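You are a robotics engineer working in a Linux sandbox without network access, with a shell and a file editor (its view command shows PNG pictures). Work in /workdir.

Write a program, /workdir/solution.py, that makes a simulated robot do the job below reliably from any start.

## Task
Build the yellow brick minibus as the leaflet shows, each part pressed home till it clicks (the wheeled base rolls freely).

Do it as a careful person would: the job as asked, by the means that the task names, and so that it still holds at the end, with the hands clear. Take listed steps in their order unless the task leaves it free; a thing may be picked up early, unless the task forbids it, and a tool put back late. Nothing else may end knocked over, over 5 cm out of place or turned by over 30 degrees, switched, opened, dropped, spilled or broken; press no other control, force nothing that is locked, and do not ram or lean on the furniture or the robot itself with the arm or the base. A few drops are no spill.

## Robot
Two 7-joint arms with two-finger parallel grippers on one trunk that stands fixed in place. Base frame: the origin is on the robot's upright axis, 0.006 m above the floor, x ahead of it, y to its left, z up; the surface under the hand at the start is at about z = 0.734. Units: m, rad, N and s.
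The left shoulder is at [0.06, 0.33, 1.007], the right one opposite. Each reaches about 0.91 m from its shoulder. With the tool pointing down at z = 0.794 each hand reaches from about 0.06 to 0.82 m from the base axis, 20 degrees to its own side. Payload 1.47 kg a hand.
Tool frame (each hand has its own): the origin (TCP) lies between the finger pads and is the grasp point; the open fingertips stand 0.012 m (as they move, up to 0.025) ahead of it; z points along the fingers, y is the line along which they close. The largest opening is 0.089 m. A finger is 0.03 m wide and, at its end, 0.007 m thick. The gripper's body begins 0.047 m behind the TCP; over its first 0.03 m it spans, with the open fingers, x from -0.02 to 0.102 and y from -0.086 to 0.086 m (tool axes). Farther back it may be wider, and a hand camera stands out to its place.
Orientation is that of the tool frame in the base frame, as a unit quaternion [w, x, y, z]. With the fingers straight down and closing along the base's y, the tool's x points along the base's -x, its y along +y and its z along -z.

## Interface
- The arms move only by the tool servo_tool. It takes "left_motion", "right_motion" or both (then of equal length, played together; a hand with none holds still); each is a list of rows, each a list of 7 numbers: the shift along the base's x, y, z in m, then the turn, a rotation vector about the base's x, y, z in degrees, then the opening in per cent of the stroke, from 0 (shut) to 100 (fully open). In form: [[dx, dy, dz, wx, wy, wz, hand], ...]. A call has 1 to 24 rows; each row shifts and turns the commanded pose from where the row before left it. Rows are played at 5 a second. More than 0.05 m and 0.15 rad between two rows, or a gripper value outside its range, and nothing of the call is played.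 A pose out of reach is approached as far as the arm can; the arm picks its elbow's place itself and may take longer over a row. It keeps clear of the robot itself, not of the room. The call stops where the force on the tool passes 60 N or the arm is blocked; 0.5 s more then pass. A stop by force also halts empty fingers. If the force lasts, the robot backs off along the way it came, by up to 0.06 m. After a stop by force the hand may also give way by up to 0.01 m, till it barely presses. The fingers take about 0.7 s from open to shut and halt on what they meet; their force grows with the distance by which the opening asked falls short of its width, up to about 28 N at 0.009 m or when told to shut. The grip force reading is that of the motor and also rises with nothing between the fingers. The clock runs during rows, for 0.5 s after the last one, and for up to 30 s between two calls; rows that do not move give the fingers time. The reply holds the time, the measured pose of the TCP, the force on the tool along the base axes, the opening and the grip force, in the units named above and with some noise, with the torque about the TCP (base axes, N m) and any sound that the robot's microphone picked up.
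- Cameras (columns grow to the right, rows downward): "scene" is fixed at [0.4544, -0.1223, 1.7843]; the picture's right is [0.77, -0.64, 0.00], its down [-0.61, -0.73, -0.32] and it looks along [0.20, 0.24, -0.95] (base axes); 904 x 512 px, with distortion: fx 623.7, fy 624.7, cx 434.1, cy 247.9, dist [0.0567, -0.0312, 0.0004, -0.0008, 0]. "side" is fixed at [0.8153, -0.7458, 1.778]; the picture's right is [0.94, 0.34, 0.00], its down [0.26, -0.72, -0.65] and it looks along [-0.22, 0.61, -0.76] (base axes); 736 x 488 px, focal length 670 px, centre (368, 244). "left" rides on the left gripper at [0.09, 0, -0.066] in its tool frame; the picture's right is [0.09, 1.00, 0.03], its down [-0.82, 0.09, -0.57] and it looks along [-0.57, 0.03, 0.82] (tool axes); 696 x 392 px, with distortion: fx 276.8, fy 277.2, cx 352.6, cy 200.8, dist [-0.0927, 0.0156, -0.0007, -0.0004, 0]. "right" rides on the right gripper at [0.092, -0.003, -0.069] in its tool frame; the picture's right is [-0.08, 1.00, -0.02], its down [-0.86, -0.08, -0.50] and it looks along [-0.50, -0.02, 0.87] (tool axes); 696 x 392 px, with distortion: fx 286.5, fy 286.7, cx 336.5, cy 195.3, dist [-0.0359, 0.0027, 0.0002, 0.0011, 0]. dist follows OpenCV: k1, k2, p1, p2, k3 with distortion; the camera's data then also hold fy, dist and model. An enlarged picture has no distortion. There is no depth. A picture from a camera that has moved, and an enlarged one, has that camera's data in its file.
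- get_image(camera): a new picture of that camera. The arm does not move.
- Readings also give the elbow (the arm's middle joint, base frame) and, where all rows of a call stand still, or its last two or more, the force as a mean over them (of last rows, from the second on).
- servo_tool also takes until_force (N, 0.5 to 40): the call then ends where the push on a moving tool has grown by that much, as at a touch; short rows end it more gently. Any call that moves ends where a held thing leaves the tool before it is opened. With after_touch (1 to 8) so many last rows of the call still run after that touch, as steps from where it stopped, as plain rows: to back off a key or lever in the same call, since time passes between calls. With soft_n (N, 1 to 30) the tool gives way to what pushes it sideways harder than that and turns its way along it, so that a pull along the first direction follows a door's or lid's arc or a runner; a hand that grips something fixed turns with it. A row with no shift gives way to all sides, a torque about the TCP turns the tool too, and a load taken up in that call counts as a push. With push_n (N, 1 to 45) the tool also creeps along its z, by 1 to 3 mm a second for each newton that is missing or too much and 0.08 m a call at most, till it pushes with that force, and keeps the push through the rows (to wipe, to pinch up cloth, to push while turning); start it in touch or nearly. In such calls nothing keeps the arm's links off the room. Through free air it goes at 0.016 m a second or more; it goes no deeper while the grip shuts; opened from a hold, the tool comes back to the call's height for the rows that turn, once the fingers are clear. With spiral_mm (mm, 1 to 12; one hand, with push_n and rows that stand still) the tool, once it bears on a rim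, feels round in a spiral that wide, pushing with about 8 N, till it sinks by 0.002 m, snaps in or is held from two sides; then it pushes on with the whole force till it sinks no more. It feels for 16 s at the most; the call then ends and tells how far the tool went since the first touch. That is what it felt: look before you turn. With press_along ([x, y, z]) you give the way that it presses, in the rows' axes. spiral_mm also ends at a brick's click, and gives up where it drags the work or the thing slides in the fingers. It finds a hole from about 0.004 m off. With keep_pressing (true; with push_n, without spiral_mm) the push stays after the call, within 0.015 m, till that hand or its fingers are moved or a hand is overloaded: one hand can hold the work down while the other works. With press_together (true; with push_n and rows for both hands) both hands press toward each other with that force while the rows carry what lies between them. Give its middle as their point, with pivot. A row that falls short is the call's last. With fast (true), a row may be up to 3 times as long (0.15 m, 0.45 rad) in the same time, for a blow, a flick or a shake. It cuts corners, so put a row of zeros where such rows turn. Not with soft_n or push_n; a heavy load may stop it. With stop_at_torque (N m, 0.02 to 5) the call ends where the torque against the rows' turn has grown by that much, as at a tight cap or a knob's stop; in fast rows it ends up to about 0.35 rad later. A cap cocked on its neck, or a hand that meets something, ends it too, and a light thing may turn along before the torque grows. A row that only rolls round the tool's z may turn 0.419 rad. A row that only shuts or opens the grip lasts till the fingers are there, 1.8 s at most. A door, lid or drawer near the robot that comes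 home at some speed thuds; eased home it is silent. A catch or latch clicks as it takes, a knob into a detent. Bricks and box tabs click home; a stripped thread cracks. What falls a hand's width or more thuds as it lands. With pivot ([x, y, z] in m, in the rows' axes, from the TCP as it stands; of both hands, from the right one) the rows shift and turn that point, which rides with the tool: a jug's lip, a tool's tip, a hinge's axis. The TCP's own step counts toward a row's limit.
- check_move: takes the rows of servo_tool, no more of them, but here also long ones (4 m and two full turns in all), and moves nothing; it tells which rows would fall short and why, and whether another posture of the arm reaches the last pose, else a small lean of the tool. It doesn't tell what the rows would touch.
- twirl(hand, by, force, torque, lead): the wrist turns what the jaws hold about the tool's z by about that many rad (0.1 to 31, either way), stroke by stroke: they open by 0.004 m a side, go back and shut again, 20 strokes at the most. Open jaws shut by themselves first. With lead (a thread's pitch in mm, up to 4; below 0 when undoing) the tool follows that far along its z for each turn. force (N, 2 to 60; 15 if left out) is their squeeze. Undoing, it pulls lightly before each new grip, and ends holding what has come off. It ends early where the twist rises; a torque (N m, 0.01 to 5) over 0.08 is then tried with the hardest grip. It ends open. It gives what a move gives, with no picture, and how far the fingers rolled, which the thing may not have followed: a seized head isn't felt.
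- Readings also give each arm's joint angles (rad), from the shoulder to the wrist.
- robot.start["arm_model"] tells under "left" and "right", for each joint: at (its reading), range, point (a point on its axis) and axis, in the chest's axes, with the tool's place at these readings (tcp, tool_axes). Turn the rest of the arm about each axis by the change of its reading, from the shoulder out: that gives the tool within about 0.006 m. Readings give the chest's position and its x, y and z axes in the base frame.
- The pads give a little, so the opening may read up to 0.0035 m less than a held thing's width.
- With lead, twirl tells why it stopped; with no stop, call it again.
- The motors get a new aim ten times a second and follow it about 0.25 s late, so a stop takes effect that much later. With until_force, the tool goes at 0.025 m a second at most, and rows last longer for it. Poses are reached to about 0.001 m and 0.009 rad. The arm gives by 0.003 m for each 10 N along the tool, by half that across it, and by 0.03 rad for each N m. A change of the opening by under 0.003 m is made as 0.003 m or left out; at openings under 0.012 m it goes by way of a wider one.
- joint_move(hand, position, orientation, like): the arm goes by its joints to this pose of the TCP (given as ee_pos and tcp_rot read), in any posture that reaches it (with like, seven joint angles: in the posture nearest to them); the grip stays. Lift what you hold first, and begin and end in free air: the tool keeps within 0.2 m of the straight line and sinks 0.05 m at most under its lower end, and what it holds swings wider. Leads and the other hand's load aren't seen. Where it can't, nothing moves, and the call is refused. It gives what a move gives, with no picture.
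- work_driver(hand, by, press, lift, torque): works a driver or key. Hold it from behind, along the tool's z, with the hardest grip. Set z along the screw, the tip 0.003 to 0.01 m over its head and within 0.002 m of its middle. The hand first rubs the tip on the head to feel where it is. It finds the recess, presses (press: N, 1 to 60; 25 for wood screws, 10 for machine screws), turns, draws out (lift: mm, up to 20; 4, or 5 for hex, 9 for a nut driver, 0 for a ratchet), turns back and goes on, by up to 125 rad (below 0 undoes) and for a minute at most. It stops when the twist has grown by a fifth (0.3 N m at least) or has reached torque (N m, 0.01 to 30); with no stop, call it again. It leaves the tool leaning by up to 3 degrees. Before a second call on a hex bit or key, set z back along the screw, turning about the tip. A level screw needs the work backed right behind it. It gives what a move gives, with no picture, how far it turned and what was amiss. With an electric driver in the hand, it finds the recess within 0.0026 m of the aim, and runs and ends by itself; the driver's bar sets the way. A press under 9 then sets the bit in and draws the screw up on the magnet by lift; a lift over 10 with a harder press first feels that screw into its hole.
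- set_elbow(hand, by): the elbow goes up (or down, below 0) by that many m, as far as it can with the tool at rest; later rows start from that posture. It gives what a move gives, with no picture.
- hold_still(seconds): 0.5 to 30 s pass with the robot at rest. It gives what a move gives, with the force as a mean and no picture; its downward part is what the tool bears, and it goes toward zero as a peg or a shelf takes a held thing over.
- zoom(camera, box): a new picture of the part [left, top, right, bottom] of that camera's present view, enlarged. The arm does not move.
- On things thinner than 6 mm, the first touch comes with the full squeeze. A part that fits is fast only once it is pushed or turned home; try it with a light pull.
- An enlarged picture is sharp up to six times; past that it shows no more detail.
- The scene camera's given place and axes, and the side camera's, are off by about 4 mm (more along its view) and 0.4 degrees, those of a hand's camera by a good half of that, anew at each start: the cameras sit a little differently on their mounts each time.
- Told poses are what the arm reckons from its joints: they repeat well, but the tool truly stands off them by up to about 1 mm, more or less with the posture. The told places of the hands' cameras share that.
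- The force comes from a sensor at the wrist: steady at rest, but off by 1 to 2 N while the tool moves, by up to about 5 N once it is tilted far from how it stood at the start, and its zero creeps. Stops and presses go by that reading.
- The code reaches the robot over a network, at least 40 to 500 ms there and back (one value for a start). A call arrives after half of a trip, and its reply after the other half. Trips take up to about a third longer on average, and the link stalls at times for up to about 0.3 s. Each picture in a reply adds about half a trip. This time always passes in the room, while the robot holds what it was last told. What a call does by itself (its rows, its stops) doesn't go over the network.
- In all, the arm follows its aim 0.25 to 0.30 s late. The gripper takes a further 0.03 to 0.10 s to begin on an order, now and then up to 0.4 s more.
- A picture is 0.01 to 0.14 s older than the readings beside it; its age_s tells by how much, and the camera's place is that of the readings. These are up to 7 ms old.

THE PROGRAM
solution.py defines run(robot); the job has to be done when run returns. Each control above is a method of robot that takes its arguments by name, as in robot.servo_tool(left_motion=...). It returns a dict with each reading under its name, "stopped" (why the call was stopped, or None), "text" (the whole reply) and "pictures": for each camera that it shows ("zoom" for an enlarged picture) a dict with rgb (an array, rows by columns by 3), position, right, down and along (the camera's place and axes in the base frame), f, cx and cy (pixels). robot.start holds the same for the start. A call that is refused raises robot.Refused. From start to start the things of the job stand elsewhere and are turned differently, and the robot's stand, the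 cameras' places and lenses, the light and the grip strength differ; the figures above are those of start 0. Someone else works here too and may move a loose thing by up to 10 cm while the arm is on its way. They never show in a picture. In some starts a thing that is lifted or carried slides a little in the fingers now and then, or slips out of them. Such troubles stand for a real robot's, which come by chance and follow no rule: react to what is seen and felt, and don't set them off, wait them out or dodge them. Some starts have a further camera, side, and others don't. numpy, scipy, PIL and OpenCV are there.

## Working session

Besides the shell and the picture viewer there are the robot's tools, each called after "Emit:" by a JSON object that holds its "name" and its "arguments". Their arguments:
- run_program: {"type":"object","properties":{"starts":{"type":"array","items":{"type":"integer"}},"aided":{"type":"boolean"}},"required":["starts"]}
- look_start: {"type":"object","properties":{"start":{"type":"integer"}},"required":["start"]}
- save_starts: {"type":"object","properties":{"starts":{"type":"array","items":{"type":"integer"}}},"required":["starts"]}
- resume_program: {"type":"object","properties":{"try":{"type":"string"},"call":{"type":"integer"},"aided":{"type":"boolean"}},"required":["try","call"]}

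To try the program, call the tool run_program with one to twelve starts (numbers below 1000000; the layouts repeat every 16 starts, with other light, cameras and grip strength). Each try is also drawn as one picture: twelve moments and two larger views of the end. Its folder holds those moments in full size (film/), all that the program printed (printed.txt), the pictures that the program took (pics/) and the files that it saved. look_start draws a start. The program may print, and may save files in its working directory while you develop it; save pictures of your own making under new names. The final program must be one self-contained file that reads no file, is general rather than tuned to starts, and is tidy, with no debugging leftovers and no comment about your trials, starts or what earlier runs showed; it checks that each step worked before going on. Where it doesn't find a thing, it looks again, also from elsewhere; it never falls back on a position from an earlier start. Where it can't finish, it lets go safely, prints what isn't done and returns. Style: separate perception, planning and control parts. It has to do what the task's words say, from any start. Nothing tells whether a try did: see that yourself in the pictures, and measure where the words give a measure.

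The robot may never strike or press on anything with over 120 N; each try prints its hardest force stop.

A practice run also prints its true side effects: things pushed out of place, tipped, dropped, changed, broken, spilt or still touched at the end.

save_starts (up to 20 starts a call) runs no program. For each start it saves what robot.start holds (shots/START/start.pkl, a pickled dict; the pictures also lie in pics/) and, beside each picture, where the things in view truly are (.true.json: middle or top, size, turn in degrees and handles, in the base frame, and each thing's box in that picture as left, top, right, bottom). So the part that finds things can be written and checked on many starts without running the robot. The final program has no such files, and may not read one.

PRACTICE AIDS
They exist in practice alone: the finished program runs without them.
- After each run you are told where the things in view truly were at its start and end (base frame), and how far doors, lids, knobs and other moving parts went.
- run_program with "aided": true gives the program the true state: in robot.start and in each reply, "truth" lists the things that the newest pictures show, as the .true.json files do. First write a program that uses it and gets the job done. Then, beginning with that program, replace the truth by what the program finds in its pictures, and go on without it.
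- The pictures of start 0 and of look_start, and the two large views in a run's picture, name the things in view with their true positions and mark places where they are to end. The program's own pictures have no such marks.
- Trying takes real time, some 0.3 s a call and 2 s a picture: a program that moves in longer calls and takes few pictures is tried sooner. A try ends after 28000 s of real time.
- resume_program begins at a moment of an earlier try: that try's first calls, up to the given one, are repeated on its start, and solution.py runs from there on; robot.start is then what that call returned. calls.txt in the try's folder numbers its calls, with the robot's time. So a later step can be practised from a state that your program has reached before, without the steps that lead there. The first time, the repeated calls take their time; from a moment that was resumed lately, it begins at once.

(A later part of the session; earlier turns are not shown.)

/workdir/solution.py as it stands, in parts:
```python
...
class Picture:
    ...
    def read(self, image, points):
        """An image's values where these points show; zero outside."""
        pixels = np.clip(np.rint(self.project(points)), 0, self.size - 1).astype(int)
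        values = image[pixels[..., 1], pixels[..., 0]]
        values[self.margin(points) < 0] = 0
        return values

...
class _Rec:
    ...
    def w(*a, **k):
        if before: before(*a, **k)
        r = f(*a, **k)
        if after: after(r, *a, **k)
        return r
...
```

Emit:
{"name": "run_program", "arguments": {"starts": [32,33,45,46,47]}}

```text
start 32: the program ran to its end; ended at 851 s after 422 calls; force stops 0; side effects: none; picture: runs/023_start32/film.png
truly, at the start (base frame, m): dark grey wheeled base middle [0.63, 0.183, 0.752], turned -72.0 degrees; yellow two-by-four brick middle [0.804, -0.136, 0.75], turned -51.0 degrees; yellow two-by-four brick middle [0.557, 0.521, 0.75], turned -7.0 degrees; white two-by-four brick middle [0.665, 0.002, 0.75], turned 59.0 degrees; yellow two-by-four sloped brick middle [0.703, 0.508, 0.75], turned 50.0 degrees; blue one-by-four window frame middle [0.719, -0.115, 0.759], turned -135.0 degrees; blue one-by-two window frame middle [0.599, 0.005, 0.759], turned -158.0 degrees; blue one-by-two window frame middle [0.532, 0.389, 0.759], turned 0.0 degrees; blue one-by-four window frame middle [0.667, -0.113, 0.759], turned 86.0 degrees; yellow two-by-four brick middle [0.582, -0.094, 0.75], turned 96.0 degrees; white two-by-four brick middle [0.738, -0.209, 0.75], turned 171.0 degrees; yellow two-by-four brick middle [0.608, 0.367, 0.75], turned 176.0 degrees; orange round brick middle [0.542, 0.454, 0.75], turned 59.0 degrees; left brick tray middle [0.701, -0.107, 0.742], turned -86.0 degrees; toy wheel middle [0.607, 0.124, 0.748], turned to 0.0 degrees (shut 0.0, open 360.0); toy wheel middle [0.683, 0.149, 0.748], turned to 0.0 degrees (shut 0.0, open 360.0)
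truly, at the end (base frame, m): dark grey wheeled base middle [0.426, 0.002, 0.752], turned -89.0 degrees; yellow two-by-four brick middle [0.427, -0.014, 0.835], turned 2.0 degrees; yellow two-by-four brick middle [0.425, 0.05, 0.835], turned 1.0 degrees; white two-by-four brick middle [0.426, 0.018, 0.835], turned 1.0 degrees; yellow two-by-four sloped brick middle [0.428, -0.046, 0.778], turned -88.0 degrees; blue one-by-four window frame middle [0.427, -0.022, 0.807], turned 1.0 degrees; blue one-by-two window frame middle [0.402, 0.017, 0.807], turned -88.0 degrees; blue one-by-two window frame middle [0.45, 0.019, 0.806], turned -88.0 degrees; blue one-by-four window frame middle [0.425, 0.058, 0.806], turned -179.0 degrees; yellow two-by-four brick middle [0.41, 0.033, 0.778], turned 92.0 degrees; white two-by-four brick middle [0.427, -0.014, 0.778], turned -179.0 degrees; yellow two-by-four brick middle [0.442, 0.034, 0.778], turned 92.0 degrees; orange round brick middle [0.427, -0.014, 0.855], turned 2.0 degrees; crayons middle [0.552, -0.644, 0.743], turned 2.0 degrees; right brick tray middle [0.65, 0.46, 0.742], turned -95.0 degrees
truly, parts that move: toy wheel turns from 0 (shut) to 360 (open) degrees: 0 at the start, 0 to 0 on the way, 0 at the end; toy wheel turns from 0 (shut) to 360 (open) degrees: 0 at the start, 0 to 0 on the way, 0 at the end; toy wheel turns from 0 (shut) to 360 (open) degrees: 0 at the start, -9.8 to 9.1 on the way, -9.8 at the end; toy wheel turns from 0 (shut) to 360 (open) degrees: 0 at the start, 0 to 0 on the way, 0 at the end; toy wheel turns from 0 (shut) to 360 (open) degrees: 0 at the start, 0 to 0 on the way, 0 at the end; toy wheel turns from 0 (shut) to 360 (open) degrees: -0.7 at the start, -0.7 to -0.7 on the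 way, -0.7 at the end; toy wheel turns from 0 (shut) to 360 (open) degrees: -0.4 at the start, -0.4 to -0.4 on the way, -0.4 at the end; toy wheel turns from 0 (shut) to 360 (open) degrees: 0 at the start, 0 to 0 on the way, 0 at the end

start 33: the program ran to its end; ended at 733 s after 452 calls; force stops 0; side effects: none; picture: runs/023_start33/film.png
truly, at the start (base frame, m): dark grey wheeled base middle [0.72, 0.135, 0.758], turned 110.0 degrees; yellow two-by-four brick middle [0.63, -0.265, 0.755], turned -64.0 degrees; yellow two-by-four brick middle [0.695, -0.17, 0.755], turned 105.0 degrees; white two-by-four brick middle [0.579, 0.521, 0.755], turned 116.0 degrees; yellow two-by-four sloped brick middle [0.621, -0.055, 0.755], turned 177.0 degrees; blue one-by-four window frame middle [0.678, 0.514, 0.765], turned -78.0 degrees; blue one-by-two window frame middle [0.601, 0.304, 0.765], turned 42.0 degrees; blue one-by-two window frame middle [0.592, -0.219, 0.765], turned 14.0 degrees; blue one-by-four window frame middle [0.638, 0.414, 0.765], turned 75.0 degrees; yellow two-by-four brick middle [0.563, 0.39, 0.755], turned 100.0 degrees; white two-by-four brick middle [0.623, 0.536, 0.755], turned 117.0 degrees; yellow two-by-four brick middle [0.712, 0.307, 0.755], turned 14.0 degrees; orange round brick middle [0.605, -0.166, 0.755], turned -96.0 degrees
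truly, at the end (base frame, m): dark grey wheeled base middle [0.452, 0.0, 0.758], turned 89.0 degrees; yellow two-by-four brick middle [0.436, 0.032, 0.783], turned 89.0 degrees; yellow two-by-four brick middle [0.468, 0.031, 0.783], turned 89.0 degrees; white two-by-four brick middle [0.451, -0.016, 0.783], turned -1.0 degrees; yellow two-by-four sloped brick middle [0.451, -0.048, 0.783], turned -91.0 degrees; blue one-by-four window frame middle [0.451, -0.024, 0.812], turned 179.0 degrees; blue one-by-two window frame middle [0.428, 0.016, 0.812], turned 89.0 degrees; blue one-by-two window frame middle [0.476, 0.015, 0.812], turned 89.0 degrees; blue one-by-four window frame middle [0.452, 0.056, 0.812], turned 179.0 degrees; yellow two-by-four brick middle [0.452, 0.048, 0.841], turned 179.0 degrees; white two-by-four brick middle [0.452, 0.016, 0.841], turned 179.0 degrees; yellow two-by-four brick middle [0.451, -0.016, 0.841], turned 179.0 degrees; orange round brick middle [0.451, -0.016, 0.86], turned -91.0 degrees; left brick tray middle [0.668, 0.43, 0.747], turned -90.0 degrees
truly, parts that move: toy wheel turns from 0 (shut) to 360 (open) degrees: 0 at the start, 0 to 0 on the way, 0 at the end; toy wheel turns from 0 (shut) to 360 (open) degrees: 0 at the start, 0 to 0 on the way, 0 at the end; toy wheel turns from 0 (shut) to 360 (open) degrees: 0 at the start, -0.1 to 0 on the way, -0.1 at the end; toy wheel turns from 0 (shut) to 360 (open) degrees: 0 at the start, 0 to 0 on the way, 0 at the end; toy wheel turns from 0 (shut) to 360 (open) degrees: -2 at the start, -2 to -2 on the way, -2 at the end; toy wheel turns from 0 (shut) to 360 (open) degrees: -2.1 at the start, -2.1 to -2.1 on the way, -2.1 at the end; toy wheel turns from 0 (shut)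 to 360 (open) degrees: -1.7 at the start, -1.7 to -1.7 on the way, -1.7 at the end; toy wheel turns from 0 (shut) to 360 (open) degrees: 1.2 at the start, 1.2 to 1.2 on the way, 1.2 at the end

start 45: the program ran to its end; ended at 593 s after 370 calls; force stops 0; side effects: none; picture: runs/023_start45/film.png
truly, at the start (base frame, m): dark grey wheeled base middle [0.632, -0.01, 0.768], turned 129.0 degrees; yellow two-by-four brick middle [0.538, -0.176, 0.765], turned 132.0 degrees; yellow two-by-four brick middle [0.662, 0.407, 0.765], turned -69.0 degrees; white two-by-four brick middle [0.649, -0.176, 0.765], turned -90.0 degrees; yellow two-by-four sloped brick middle [0.785, 0.323, 0.765], turned 141.0 degrees; blue one-by-four window frame middle [0.717, 0.427, 0.775], turned 136.0 degrees; blue one-by-two window frame middle [0.624, 0.239, 0.775], turned -164.0 degrees; blue one-by-two window frame middle [0.465, -0.308, 0.775], turned 80.0 degrees; blue one-by-four window frame middle [0.71, 0.199, 0.775], turned 151.0 degrees; yellow two-by-four brick middle [0.588, -0.308, 0.765], turned -157.0 degrees; white two-by-four brick middle [0.595, 0.286, 0.765], turned 165.0 degrees; yellow two-by-four brick middle [0.712, 0.282, 0.765], turned -71.0 degrees; orange round brick middle [0.499, -0.204, 0.765], turned -43.0 degrees; toy wheel middle [0.57, 0.003, 0.764], turned to 0.0 degrees (shut 0.0, open 360.0); toy wheel middle [0.633, 0.053, 0.764], turned to 0.0 degrees (shut 0.0, open 360.0); right brick tray middle [0.605, -0.26, 0.758], turned -104.0 degrees
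truly, at the end (base frame, m): dark grey wheeled base middle [0.447, 0.055, 0.768], turned 90.0 degrees; yellow two-by-four brick middle [0.463, 0.088, 0.793], turned 90.0 degrees; yellow two-by-four brick middle [0.447, 0.103, 0.851], turned 0.0 degrees; white two-by-four brick middle [0.447, 0.04, 0.793], turned 0.0 degrees; yellow two-by-four sloped brick middle [0.447, 0.008, 0.793], turned -90.0 degrees; blue one-by-four window frame middle [0.447, 0.111, 0.822], turned -180.0 degrees; blue one-by-two window frame middle [0.423, 0.071, 0.822], turned -90.0 degrees; blue one-by-two window frame middle [0.471, 0.072, 0.822], turned 90.0 degrees; blue one-by-four window frame middle [0.447, 0.032, 0.822], turned 0.0 degrees; yellow two-by-four brick middle [0.431, 0.087, 0.793], turned -90.0 degrees; white two-by-four brick middle [0.447, 0.071, 0.851], turned 0.0 degrees; yellow two-by-four brick middle [0.447, 0.039, 0.851], turned -180.0 degrees; orange round brick middle [0.447, 0.039, 0.87], turned 0.0 degrees; crayons middle [0.359, -0.776, 0.759], turned -11.0 degrees; right brick tray middle [0.605, -0.26, 0.758], turned -104.0 degrees; toy wheel middle [0.406, 0.104, 0.764], turned to -8.8 degrees (shut 0.0, open 360.0)
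truly, parts that move: toy wheel turns from 0 (shut) to 360 (open) degrees: 0 at the start, 0 to 0 on the way, 0 at the end; toy wheel turns from 0 (shut) to 360 (open) degrees: 0 at the start, 0 to 0 on the way, 0 at the end; toy wheel turns from 0 (shut) to 360 (open) degrees: 0 at the start, 0 to 0 on the way, 0 at the end; toy wheel turns from 0 (shut) to 360 (open) degrees: 0 at the start, 0 to 0 on the way, 0 at the end; toy wheel turns from 0 (shut) to 360 (open) degrees: -0.8 at the start, -0.8 to -0.8 on the way, -0.8 at the end; toy wheel turns from 0 (shut) to 360 (open) degrees: -0.8 at the start, -0.8 to -0.8 on the way, -0.8 at the end; toy wheel turns from 0 (shut) to 360 (open) degrees: -0.5 at the start, -0.5 to -0.5 on the way, -0.5 at the end; toy wheel turns from 0 (shut) to 360 (open) degrees: -1.1 at the start, -1.1 to -1.1 on the way, -1.1 at the end

start 46: the program ran to its end; ended at 737 s after 368 calls; force stops 0; side effects: none; picture: runs/023_start46/film.png
truly, at the start (base frame, m): 
truly, at the end (base frame, m): 
truly, parts that move: toy wheel turns from 0 (shut) to 360 (open) degrees: -0 at the start, -0 to -0 on the way, -0 at the end; toy wheel turns from 0 (shut) to 360 (open) degrees: -0 at the start, -0 to -0 on the way, -0 at the end; toy wheel turns from 0 (shut) to 360 (open) degrees: -0 at the start, -0 to 0.1 on the way, 0.1 at the end; toy wheel turns from 0 (shut) to 360 (open) degrees: -0 at the start, -0.3 to -0 on the way, -0.3 at the end; toy wheel turns from 0 (shut) to 360 (open) degrees: 0.3 at the start, 0.3 to 0.3 on the way, 0.3 at the end; toy wheel turns from 0 (shut) to 360 (open) degrees: -0.1 at the start, -0.1 to -0.1 on the way, -0.1 at the end; toy wheel turns from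 0 (shut) to 360 (open) degrees: -0.1 at the start, -0.1 to -0.1 on the way, -0.1 at the end; toy wheel turns from 0 (shut) to 360 (open) degrees: 0.7 at the start, 0.7 to 0.7 on the way, 0.7 at the end

start 47: the program ran to its end; ended at 726 s after 420 calls; force stops 0; side effects: none; picture: runs/023_start47/film.png
truly, at the start (base frame, m): dark grey wheeled base middle [0.735, 0.144, 0.767], turned 123.0 degrees; yellow two-by-four brick middle [0.772, 0.008, 0.764], turned -22.0 degrees; yellow two-by-four brick middle [0.666, 0.525, 0.764], turned 156.0 degrees; white two-by-four brick middle [0.749, 0.432, 0.764], turned -78.0 degrees; yellow two-by-four sloped brick middle [0.728, -0.094, 0.764], turned -22.0 degrees; blue one-by-four window frame middle [0.638, 0.332, 0.774], turned 62.0 degrees; blue one-by-two window frame middle [0.72, 0.369, 0.774], turned 111.0 degrees; blue one-by-two window frame middle [0.645, -0.183, 0.774], turned 138.0 degrees; blue one-by-four window frame middle [0.665, 0.438, 0.774], turned -152.0 degrees; yellow two-by-four brick middle [0.803, 0.432, 0.764], turned 101.0 degrees; white two-by-four brick middle [0.652, -0.044, 0.764], turned -116.0 degrees; yellow two-by-four brick middle [0.612, 0.48, 0.764], turned -171.0 degrees; orange round brick middle [0.651, -0.13, 0.764], turned 24.0 degrees; toy wheel middle [0.675, 0.163, 0.763], turned to -0.0 degrees (shut 0.0, open 360.0); toy wheel middle [0.729, 0.081, 0.763], turned to -0.0 degrees (shut 0.0, open 360.0); right brick tray middle [0.737, -0.111, 0.757], turned -92.0 degrees
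truly, at the end (base frame, m): dark grey wheeled base middle [0.462, 0.022, 0.767], turned 90.0 degrees; yellow two-by-four brick middle [0.462, 0.006, 0.85], turned 0.0 degrees; yellow two-by-four brick middle [0.477, 0.054, 0.792], turned 90.0 degrees; white two-by-four brick middle [0.461, 0.038, 0.85], turned -180.0 degrees; yellow two-by-four sloped brick middle [0.462, -0.026, 0.793], turned -90.0 degrees; blue one-by-four window frame middle [0.462, -0.002, 0.821], turned 0.0 degrees; blue one-by-two window frame middle [0.485, 0.038, 0.821], turned 90.0 degrees; blue one-by-two window frame middle [0.438, 0.038, 0.821], turned 90.0 degrees; blue one-by-four window frame middle [0.461, 0.078, 0.821], turned 0.0 degrees; yellow two-by-four brick middle [0.461, 0.07, 0.85], turned -180.0 degrees; white two-by-four brick middle [0.462, 0.006, 0.793], turned 0.0 degrees; yellow two-by-four brick middle [0.445, 0.054, 0.792], turned 90.0 degrees; orange round brick middle [0.462, 0.006, 0.869], turned 0.0 degrees
truly, parts that move: toy wheel turns from 0 (shut) to 360 (open) degrees: -0 at the start, -0 to -0 on the way, -0 at the end; toy wheel turns from 0 (shut) to 360 (open) degrees: -0 at the start, -0 to 0.1 on the way, 0.1 at the end; toy wheel turns from 0 (shut) to 360 (open) degrees: -0 at the start, -0 to -0 on the way, -0 at the end; toy wheel turns from 0 (shut) to 360 (open) degrees: -0 at the start, -0 to -0 on the way, -0 at the end; toy wheel turns from 0 (shut) to 360 (open) degrees: -0.6 at the start, -0.6 to -0.6 on the way, -0.6 at the end; toy wheel turns from 0 (shut) to 360 (open) degrees: -2.9 at the start, -2.9 to -2.9 on the way, -2.9 at the end; toy wheel turns from 0 (shut) to 360 (open) degrees: -1.1 at the start, -1.1 to -1.1 on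 the way, -1.1 at the end; toy wheel turns from 0 (shut) to 360 (open) degrees: -2.4 at the start, -2.4 to -2.4 on the way, -2.4 at the end
```

```bash
cd /workdir; cp solution.py dev/good_023.py; python3 dev/sm.py 23; cat > dev/dist.py <<'E'
import re,sys,glob,numpy as np
for r in sys.argv[1:]:
  for d in sorted(glob.glob(f'/workdir/runs/{int(r):03d}_start*')):
    o=''
    for l in open(d+'/printed.txt').read().split('\n'):
        br=[b.split() for b in re.findall(r'\[(.*?)\]',l)]; w=l.split()
        if '  close ' in l:
            p=np.array(br[0],float)
            if np.linalg.norm(p)>(6 if int(w[0])>30 else 20) or 0<float(w[3])<.62: o+=f' @{w[0]} close q{w[3]} {p.round()}'
        elif '  sight' in l:
            a,b=np.array(br[2],float),np.array(br[3],float)
            if (np.linalg.norm(a)>2.5 or np.linalg.norm(b)>2.5) and '  press' not in last: o+=f' @{w[0]} slid {np.linalg.norm(a):.0f}mm/{np.linalg.norm(b):.0f}deg'
            if float(w[4])<.55 or float(w[5])<.55: o+=f' @{w[0]} q{w[4]}/{w[5]}'
        last=l
    print(d.split('start')[-1],o)
E
python3 dev/dist.py 23; grep -h -B1 'PRESS 14' runs/023*/printed.txt | grep sight | cut -c1-75
```

```text
023_start32: l8.2*/w64 |S0@62 r3.0/w64... P28 C=25 g-0.0 |S1@86 l5.3/w64... P31 C=28 g0.1 |S2@113 r5.2/w64... P31 C=19 g0.1 |S3@139 l2.7/w64... P31 C=27 g0.6 |S4@166 r8.7*/w64 l2.3/w64... P28 C=12 g-0.5 |S5@214 l1.8/w32..... P14 C=9 g-0.7 |S6@241 l2.0/w32... P14 C=8 g-0.3 |S7@263 r3.0/w64... P28 C=14 g-0.5 |S8@288 l8.2*/w32 l2.9/w64... P28 C=11 g-0.2 |S9@342 l9.2/w64... P28 C=18 g0.0 |S10@366 r5.1/w64... P28 C=17 g-0.3 |S11@391 l0.7/w32... P28 C=13 g-0.5 g-0.2 g-0.6 g0.1 g-0.6 g0.0 g-0.1 g0.1 g-0.4 {420 846 CHECKED 12 clicks 12 missing []} {The minibus is built.} {real 1209 cpu 104}
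023_start33: l9.7*/w64 |S0@60 r1.3/w32... P31. g2.9 P54 C=34 g-0.1 |S1@99 r2.6/w64... P31. g2.8 P54 C=32 g0.3 |S2@138 l2.1/w64... P31 C=28 g-0.1 |S3@165 r4.4/w64... P31. g2.9 P54 C=34 g0.1 |S4@205 l2.1/w64... P28 C=18 g-0.4 |S5@239 l1.8/w32... P14... P14... P14 C=13 g-0.6 |S6@280 r2.0/w32... P14 C=6 g-0.2 |S7@303 l1.0/w64... P28... P28 C=13 g-0.5 |S8@338 l2.4/w64... P28 C=15 g-0.3 |S9@372 l4.2/w64... P28 C=13 g0.1 |S10@395 l2.3/w64... P28 C=18 g-0.7 |S11@420 r0.8/w32... P28 C=18 g-0.3 g-0.1 g-0.2 g0.3 g-0.6 g0.0(q0.00) g-0.6 g0.1 g-0.1 {450 730 CHECKED 12 clicks 12 missing []} {The minibus is built.} {real 1049 cpu 66}
023_start45: l8.9*/w64 |S0@59 r0.8/w32... P31 C=27 g0.2 |S1@85 r2.3/w64... P31 C=27 g0.2 |S2@110 r2.3/w64... P31 C=24 g0.1 |S3@134 l7.2/w64... P31 C=22 g0.4 |S4@159 l3.6/w64... P28 C=14 g-0.2 |S5@190 l1.0/w32... P14 C=7 g-0.4 |S6@213 r1.7/w32... P14 C=10 g-0.3 |S7@236 l2.4/w64... P28 C=9 g-0.2 |S8@260 l2.6/w64... P28 C=12 g-0.1 |S9@292 l4.6/w64... P27 C=13 g0.1 |S10@316 l1.9/w64... P28 C=14 g-0.2 |S11@339 r1.2/w32... P28 C=8 g0.0 g0.1 g-0.1 g0.1 g-0.0 g0.2 g-0.0 g-0.0 g0.1 {368 590 CHECKED 12 clicks 12 missing []} {The minibus is built.} {real 884 cpu 75}
023_start46: l9.0*/w64 |S0@58 l1.0/w32 <@66 stopped in row 10 (left hand): the held thing left the tool; the commanded > {66 143 SETBACK the yellow brick slipped out of the fingers} g-1.3(q0.21) g1.5(q0.10) {79 166 CHECKED 0 clicks 0 missing []} |S0@79 r0.7/w64.. {95 195 SETBACK the bus is not where it was} {108 219 SETBACK the bus is not where it was} g3.2 g3.3 {121 244 CHECKED 0 clicks 0 missing []} |S0@121 g3.3 P54 C=24 g-0.1 |S1@135 r2.4/w64... P31 C=27 g0.2 |S2@162 l2.6/w64... P31 C=27 g-0.0 |S3@190 r3.5/w64 {198 369 SETBACK the yellow slope sits badly in the fingers} g0.1 g0.8 g0.2 g-0.5(q0.18) g-0.1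 g0.6 g0.1 g1.4(q0.27) {218 407 CHECKED 3 clicks 3 missing []} |S3@218 r2.3/w64. {230 432 SETBACK the yellow slope sits badly in the fingers} g-0.1 g0.7 g0.2 g-16.6 g-0.1 g0.4 g0.1 g0.3(q0.27) {250 470 CHECKED 3 clicks 3 missing []} |S3@250 {263 502 SETBACK the fingers did not get hold of the yellow slope} g-0.0 g0.7 g0.2 g-16.0 g-0.0 g0.7 g0.1 g0.4(q0.26) {276 524 CHECKED 3 clicks 3 missing []} |S3@276 {288 553 SETBACK the fingers did not get hold of the yellow slope} g-0.0 g0.7 g0.2 g-16.4 g-0.1 g0.3 g0.0 g1.0(q0.27) {301 576 CHECKED 3 clicks 3 missing []} |S3@301 {314 606 SETBACK the fingers did not get hold of the yellow slope} g-0.1 g0.2 g0.1 g2.9(q0.32) g-0.3 g0.1 g0.0 g-12.4(q0.45) {327 651 CHECKED 3 clicks 3 missing []} |S3@327 <@338 stopped in row 1 (right hand): the held thing left the tool; the commanded > {340 681 SETBACK the fingers did not get hold of the yellow slope} g-0.0 g0.2 g0.1 g1.4(q0.26) g-0.4 g0.0 g0.3 g-15.7 {353 703 CHECKED 3 clicks 3 missing []} |S3@353 {365 732 SETBACK the fingers did not get hold of the yellow slope} {365 732 SETBACK too many setbacks in a row} {Not done: bonnet, rear window, right side window, left side window, windscreen, rear roof brick, whi} {real 1001 cpu 189}
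023_start47: l9.7*/w64 |S0@59 l4.0/w32... P31 C=19 g0.1 |S1@83 l5.4/w64... P31 C=18 g0.1 |S2@107 r2.6/w64... P31 C=20 g0.3 |S3@132 r5.6/w64... P31 C=18 g0.8 |S4@155 l2.1/w64... P28 C=7 g-0.1 |S5@189 r0.9/w32... P14 C=7 g-0.7 |S6@213 l1.6/w32... P14 C=6 g-0.0 |S7@237 l1.3/w64... P28 C=10 g-0.3 |S8@261 l10.0*/w64 l2.3/w64... P28 C=12 g-0.1 |S9@307 l3.3/w64... P28 C=8 g0.0 |S10@330 l14.9*/w32 <thud@341> <@341 stopped in row 4 (left hand): the held thing left the tool; the commanded p> {341 604 SETBACK the yellow brick slipped out of the fingers} g-0.1 g-0.7 g-0.2 g0.1 g-6.8(q0.42) g0.0 g0.3 g0.3 g0.3 g0.7(q0.30) {354 624 CHECKED 10 clicks 10 missing []} |S10@354 l1.2/w64... P28... P28 C=11 g-0.2 |S11@389 r0.9/w32... P28 C=7 g-0.1 g0.0 g0.5 g0.5 g0.0 g0.3 g0.7 g0.7 g0.2 {418 722 CHECKED 12 clicks 12 missing []} {The minibus is built.} {real 1071 cpu 85}
32  @124 slid 2mm/3deg @377 slid 3mm/4deg
33  @181 slid 16mm/1deg
45  @68 q0.60/0.53 @72 slid 4mm/1deg @124 q0.54/0.74 @326 slid 1mm/3deg
46  @90 q0.67/0.52 @146 q0.70/0.54 @178 q0.53/0.67 @222 close q0.61 [1. 0. 0.] @256 close q0.50 [-1. -1.  1.] @282 close q0.50 [-1. -1.  0.] @307 close q0.51 [-1. -1.  2.] @333 close q0.47 [-2. -3. -7.] @359 close q0.45 [-0. -1. -1.]
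47  @121 q0.50/0.73 @123 q0.50/0.73 @194 close q0.52 [ 1. -1. -1.] @289 slid 1mm/3deg @364 slid 2mm/3deg
234   484   sight q 0.72 0.66 off [-0.07 -0.2   2.87][ 0.  -0.2  0.1] dheld
256   523   sight q 0.76 0.78 off [-0.08 -0.06  2.71][-0.1 -0.3  0.3] dheld
255   430   sight q 0.70 0.67 off [1.11 0.23 3.64][ 0.5  0.2 -0. ] dheld [-
264   439   sight q 0.72 0.68 off [ 0.85 -0.46  3.8 ][ 0.1 -0.5  0. ] dheld
272   447   sight q 0.72 0.68 off [ 0.07 -0.41  2.76][ 0.2 -0.3  0. ] dheld
296   488   sight q 0.72 0.75 off [-0.12 -0.2   3.53][ 0.1 -0.3 -0.4] dheld
206   341   sight q 0.74 0.68 off [ 0.03 -0.23  2.82][ 0.1 -0.   0.1] dheld
229   374   sight q 0.73 0.74 off [-0.08 -0.07  3.  ][-0.2  0.2  0.2] dheld
206   360   sight q 0.72 0.65 off [ 0.08 -0.1   2.71][ 0.3 -0.  -0.4] dheld
230   398   sight q 0.68 0.76 off [ 0.4  -0.19  4.03][ 0.1  0.1 -0.4] dheld
```

```bash
cd /workdir; awk '$1>=58 && $1<=121 || $1>=190 && $1<=198 || $1>=218 && $1<=230 || $1>=250 && $1<=263' runs/023_start46/printed.txt | grep -v '  press' | cut -c1-175; cd dev; python3 ov.py 23:46 90 93 95 108 229 256
```

```text
 58   118   detect ['yellow br 0.73', 'yellow br 0.73', 'yellow br 0.70', 'yellow br 0.69', 'white bri 0.68', 'white bri 0.69', 'yellow sl 0.71', 'wide wind 0.66', 'small win 
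 58   118   detect []
 58   118   pick right cost 9.1 direct False w 16 open 34 at [ 681.5 -108.6  761.9] h169.1 t0.0 grasp [ 4.5 -0.  15.7] h180.0 t14.0
 58   118 STEP 0 right floor brick
 58   118   pick left cost 1.0 direct True w 32 open 50 at [614.8 289.1 752. ] h129.5 t0.0 grasp [ 0.   0.  21.5] h180.0 t0.0
 60   131   detect ['white bri 0.78', 'small win 0.72']
 60   131   close 0.73 [-0.13  1.41  1.15][-0.  -0.   0.3] up [-0. -0.  1.]
 60   131   pick left cost 1.0 direct True w 32 open 50 at [614.7 290.5 753.2] h129.8 t0.0 grasp [ 0.   0.  21.5] h180.0 t0.0
 64   139   took w 31.5 err [ 0.08 -0.33  0.43][-0.2  -0.16 -0.14] F [0. 0. 0.]
 66   143    ! [] stopped in row 10 (left hand): the held thing left the tool; the commanded pose is now the measured one
 66   143 SETBACK the yellow brick slipped out of the fingers
 75   148   detect ['yellow br 0.72', 'yellow br 0.70', 'yellow br 0.69', 'white bri 0.68', 'white bri 0.69', 'yellow sl 0.71', 'wide wind 0.68', 'yellow br 0.65', 'small win 
 75   148   detect []
 75   148   pick left cost 10.8 direct False w 16 open 34 at [ 681.4 -108.6  761.9] h169.2 t0.0 grasp [ 8.  -0.  16.8] h180.0 t26.0
 77   162   SEATED q 0.21 0.76 [-4.39  3.34 -1.28][ 1.7 -0.9  2.2] bus [456.6  23.6 765.6] h-89.8 t0.0 right floor brick
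 79   166   SEATED q 0.10 0.71 [ 1.3  -1.59  1.54][ 0.6 -2.8 -8.3] bus [456.6  23.4 766. ] h-89.8 t0.1 right floor brick
 79   166   CHECKED 0 clicks 0 missing []
 79   166 STEP 0 right floor brick
 79   166   pick right cost 0.7 direct True w 64 open 82 at [ 606.7 -239.7  751.8] h102.1 t0.0 grasp [ 0.   0.  16.9] h-90.0 t0.0
 83   174   detect ['yellow br 0.74', 'small win 0.52']
 83   174   close 0.72 [1.1  0.46 0.83][0.  0.  0.1] up [-0.  0.  1.]
 83   174   pick right cost 0.7 direct True w 64 open 82 at [ 607.8 -239.2  752.6] h102.2 t0.0 grasp [ 0.   0.  16.9] h-90.0 t0.0
 87   184   took w 63.5 err [-0.15  0.13 -0.18][ 0.14 -0.22  0.03] F [ 0.3  0.2 -0.1]
 90   189   sight q 0.67 0.52 off [ 0.56 -0.12 29.32][ 0.4 -0.2  0.4] dheld [-1.1   0.54  0.37][-0.1  0.3 -0.1] bus [455.6  23.6 765.5] h-89.8 t0.0 F [ 0.1  0.1 -0.2]
 93   193   sight q 0.70 0.56 off [-0.27  0.54  7.28][-0.3  0.3 -0.1] dheld [ 0.08 -0.09 -0.02][-0.1 -0.   0. ] bus [455.5  23.7 765.6] h-89.8 t0.1 F [-0.1  0.4 -0.1]
 95   195 SETBACK the bus is not where it was
106   202   detect ['yellow br 0.73', 'white bri 0.68', 'yellow br 0.68', 'white bri 0.69', 'wide wind 0.68', 'yellow sl 0.71', 'yellow br 0.65', 'small win 0.72', 'wide wind 
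106   202   detect []
106   202   pick right cost 9.1 direct False w 16 open 34 at [ 681.4 -108.7  762. ] h169.1 t0.0 grasp [ 4.5 -0.  15.7] h180.0 t14.0
108   219 SETBACK the bus is not where it was
117   223   detect ['yellow br 0.72', 'yellow br 0.69', 'white bri 0.68', 'white bri 0.69', 'yellow sl 0.71', 'wide wind 0.67', 'yellow br 0.66', 'small win 0.72', 'wide wind 
117   223   detect ['yellow br 0.46 LYING']
117   223   pick left cost 10.8 direct False w 16 open 34 at [ 681.4 -108.7  761.9] h169.1 t0.0 grasp [ 8.  -0.  16.8] h180.0 t26.0
119   240   SEATED q 0.72 0.72 [-0.12  0.04  3.23][0.2 0.2 0. ] bus [457.   23.7 765.8] h-90.0 t0.0 right floor brick
121   244   SEATED q 0.69 0.68 [ 0.07 -0.12  3.28][0.1 0.2 0.1] bus [456.9  23.9 765.8] h-90.1 t0.0 right floor brick
121   244   CHECKED 0 clicks 0 missing []
121   244 STEP 0 right floor brick
190   350   SEATED q 0.70 0.71 [ 0.13 -0.01 -0.02][ 0.1 -0.2  0.1] bus [453.6  23.  766.2] h-89.5 t0.1 white floor brick
190   350 STEP 3 bonnet
190   350   pick right cost 3.4 direct True w 64 open 82 at [ 720.2 -213.4  751.3] h91.3 t0.0 grasp [ 0.   0.  13.9] h-90.0 t0.0
194   360   detect ['white bri 0.74', 'wide wind 0.74', 'small win 0.73', 'wide wind 0.57']
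194   360   close 0.79 [0.64 0.96 1.36][0.  0.  0.1] up [0. 0. 1.]
194   360   pick right cost 3.5 direct True w 64 open 82 at [ 720.9 -212.5  752.6] h91.4 t0.0 grasp [ 0.   0.  13.9] h-90.0 t0.0
198   369   took w 63.5 err [ 0.65 -0.15 -0.95][-0.11 -0.   -0.13] F [-0.3 -0.4  2.4]
198   369 SETBACK the yellow slope sits badly in the fingers
198   369   pick right cost 2.6 direct True w 64 open 82 at [ 480.  -272.   748.4] h7.7 t0.0 grasp [ 0.   0.  13.9] h-90.0 t0.0
198   369   pick right cost 2.5 direct True w 64 open 82 at [ 480.  -272.   748.4] h37.7 t0.0 grasp [ 0.   0.  13.9] h-90.0 t0.0
198   369   pick right cost 2.4 direct True w 64 open 82 at [ 480.  -272.   748.4] h67.7 t0.0 grasp [ 0.   0.  13.9] h-90.0 t0.0
198   369   pick right cost 2.3 direct True w 64 open 82 at [ 480.  -272.   748.4] h97.7 t0.0 grasp [ 0.   0.  13.9] h-90.0 t0.0
198   369   pick right cost 2.4 direct True w 64 open 82 at [ 480.  -272.   748.4] h127.7 t0.0 grasp [ 0.   0.  13.9] h-90.0 t0.0
198   369   pick right cost 2.5 direct True w 64 open 82 at [ 480.  -272.   748.4] h157.7 t0.0 grasp [ 0.   0.  13.9] h-90.0 t0.0
198   369   pick right cost 2.6 direct True w 64 open 82 at [ 480.  -272.   748.4] h-172.3 t0.0 grasp [ 0.   0.  13.9] h-90.0 t0.0
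198   369   pick right cost 2.6 direct True w 64 open 82 at [ 408.  -144.   748.4] h28.0 t0.0 grasp [ 0.   0.  13.9] h-90.0 t0.0
198   369   pick right cost 2.5 direct True w 64 open 82 at [ 408.  -144.   748.4] h58.0 t0.0 grasp [ 0.   0.  13.9] h-90.0 t0.0
198   369   pick right cost 2.4 direct True w 64 open 82 at [ 408.  -144.   748.4] h88.0 t0.0 grasp [ 0.   0.  13.9] h-90.0 t0.0
198   369   pick right cost 2.3 direct True w 64 open 82 at [ 408.  -144.   748.4] h118.0 t0.0 grasp [ 0.   0.  13.9] h-90.0 t0.0
198   369   pick right cost 2.4 direct True w 64 open 82 at [ 408.  -144.   748.4] h148.0 t0.0 grasp [ 0.   0.  13.9] h-90.0 t0.0
198   369   pick right cost 2.5 direct True w 64 open 82 at [ 408.  -144.   748.4] h178.0 t0.0 grasp [ 0.   0.  13.9] h-90.0 t0.0
198   369   pick left cost 2.6 direct True w 64 open 82 at [ 408.  -144.   748.4] h-152.0 t0.0 grasp [ 0.   0.  13.9] h90.0 t0.0
198   369   staging [ 480.  -272.   748.4] h97.7 t0.0 up [ 0. -0.  1.]
218   407   SEATED q 0.73 0.72 [ 0.01 -0.11 -0.1 ][-0.2 -0.   0.1] bus [453.8  23.  765.9] h-89.5 t0.2 right floor brick
218   407   SEATED q 0.71 0.72 [0.28 0.17 0.57][ 0.  -0.5  0.1] bus [453.8  23.  765.9] h-89.5 t0.2 left floor brick
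218   407   SEATED q 0.72 0.72 [-0.02  0.02  0.08][ 0. -0.  0.] bus [453.8  23.  765.9] h-89.5 t0.2 white floor brick
218   407   SEATED q 0.27 0.72 [-3.18  0.84  1.36][-0.4  5.8 -0.1] bus [453.8  23.  765.9] h-89.5 t0.2 bonnet
218   407   CHECKED 3 clicks 3 missing []
218   407 STEP 3 bonnet
218   407   pick right cost 2.3 direct True w 64 open 82 at [ 479.4 -271.7  748.4] h97.6 t0.0 grasp [ 0.   0.  13.9] h-90.0 t0.0
222   415   detect []
222   415   close 0.61 [1.16 0.05 0.07][ 0.  -0.   0.4] up [-0.  0.  1.]
222   415   pick right cost 2.3 direct True w 64 open 82 at [ 480.6 -271.7  748.5] h98.0 t0.0 grasp [ 0.   0.  13.9] h-90.0 t0.0
226   424   took w 63.5 err [-0.34 -0.24 -0.39][-0.1  -0.24 -0.04] F [-0.1 -0.2 -0.1]
229   430   sight q 0.67 0.69 off [ 2.69  0.51 38.65][-0.5  0.7 -0.5] dheld [-0.66 -0.28  0.05][0.6 0.5 0.6] bus [452.9  23.  765.5] h-89.5 t0.1 F [ 0.2 -0.2 -0.3]
230   432 SETBACK the yellow slope sits badly in the fingers
230   432   pick right cost 2.6 direct True w 64 open 82 at [ 440.  -144.   748.5] h25.4 t0.0 grasp [ 0.   0.  13.9] h-90.0 t0.0
230   432   pick right cost 2.5 direct True w 64 open 82 at [ 440.  -144.   748.5] h55.4 t0.0 grasp [ 0.   0.  13.9] h-90.0 t0.0
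230   432   pick right cost 2.4 direct True w 64 open 82 at [ 440.  -144.   748.5] h85.4 t0.0 grasp [ 0.   0.  13.9] h-90.0 t0.0
230   432   pick right cost 2.3 direct True w 64 open 82 at [ 440.  -144.   748.5] h115.4 t0.0 grasp [ 0.   0.  13.9] h-90.0 t0.0
230   432   pick right cost 2.4 direct True w 64 open 82 at [ 440.  -144.   748.5] h145.4 t0.0 grasp [ 0.   0.  13.9] h-90.0 t0.0
230   432   pick right cost 2.5 direct True w 64 open 82 at [ 440.  -144.   748.5] h175.4 t0.0 grasp [ 0.   0.  13.9] h-90.0 t0.0
230   432   pick left cost 2.6 direct True w 64 open 82 at [ 440.  -144.   748.5] h-154.6 t0.0 grasp [ 0.   0.  13.9] h90.0 t0.0
230   432   pick right cost 2.6 direct True w 64 open 82 at [ 408.  -144.   748.5] h27.5 t0.0 grasp [ 0.   0.  13.9] h-90.0 t0.0
230   432   pick right cost 2.5 direct True w 64 open 82 at [ 408.  -144.   748.5] h57.5 t0.0 grasp [ 0.   0.  13.9] h-90.0 t0.0
230   432   pick right cost 2.4 direct True w 64 open 82 at [ 408.  -144.   748.5] h87.5 t0.0 grasp [ 0.   0.  13.9] h-90.0 t0.0
230   432   pick right cost 2.3 direct True w 64 open 82 at [ 408.  -144.   748.5] h117.5 t0.0 grasp [ 0.   0.  13.9] h-90.0 t0.0
230   432   pick right cost 2.4 direct True w 64 open 82 at [ 408.  -144.   748.5] h147.5 t0.0 grasp [ 0.   0.  13.9] h-90.0 t0.0
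230   432   pick right cost 2.5 direct True w 64 open 82 at [ 408.  -144.   748.5] h177.5 t0.0 grasp [ 0.   0.  13.9] h-90.0 t0.0
230   432   pick left cost 2.6 direct True w 64 open 82 at [ 408.  -144.   748.5] h-152.5 t0.0 grasp [ 0.   0.  13.9] h90.0 t0.0
230   432   staging [ 440.  -144.   748.5] h115.4 t0.2 up [-0.  0.  1.]
250   470   SEATED q 0.73 0.72 [ 0.   -0.07 -0.05][-0.1  0.   0.1] bus [453.7  23.1 765.8] h-89.5 t0.2 right floor brick
250   470   SEATED q 0.73 0.72 [0.24 0.15 0.43][ 0.  -0.5  0.1] bus [453.7  23.1 765.8] h-89.5 t0.2 left floor brick
250   470   SEATED q 0.70 0.72 [-0.02  0.01  0.05][0.  0.  0.1] bus [453.7  23.1 765.8] h-89.5 t0.2 white floor brick
250   470   SEATED q 0.27 0.72 [-2.81  0.31  0.34][-1.2  5.5 -0.4] bus [453.7  23.1 765.8] h-89.5 t0.2 bonnet
250   470   CHECKED 3 clicks 3 missing []
250   470 STEP 3 bonnet
250   470   pick right cost 26.5 direct False w 64 open 82 at [454.7 -24.6 764.1] h-179.7 t4.0 grasp [ 0.  21.6 28.9] h-90.0 t38.0
256   483   detect []
256   483   detect []
256   483   close 0.50 [-1.2  -0.69  0.92][-3.7  1.5 -0.2] up [-0. -0.  1.]
256   483   pick right cost 13.9 direct True w 64 open 82 at [453.5 -25.3 765. ] h-179.8 t0.0 grasp [ 0.  19.8 28.5] h-90.0 t26.0
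263   502 SETBACK the fingers did not get hold of the yellow slope
```

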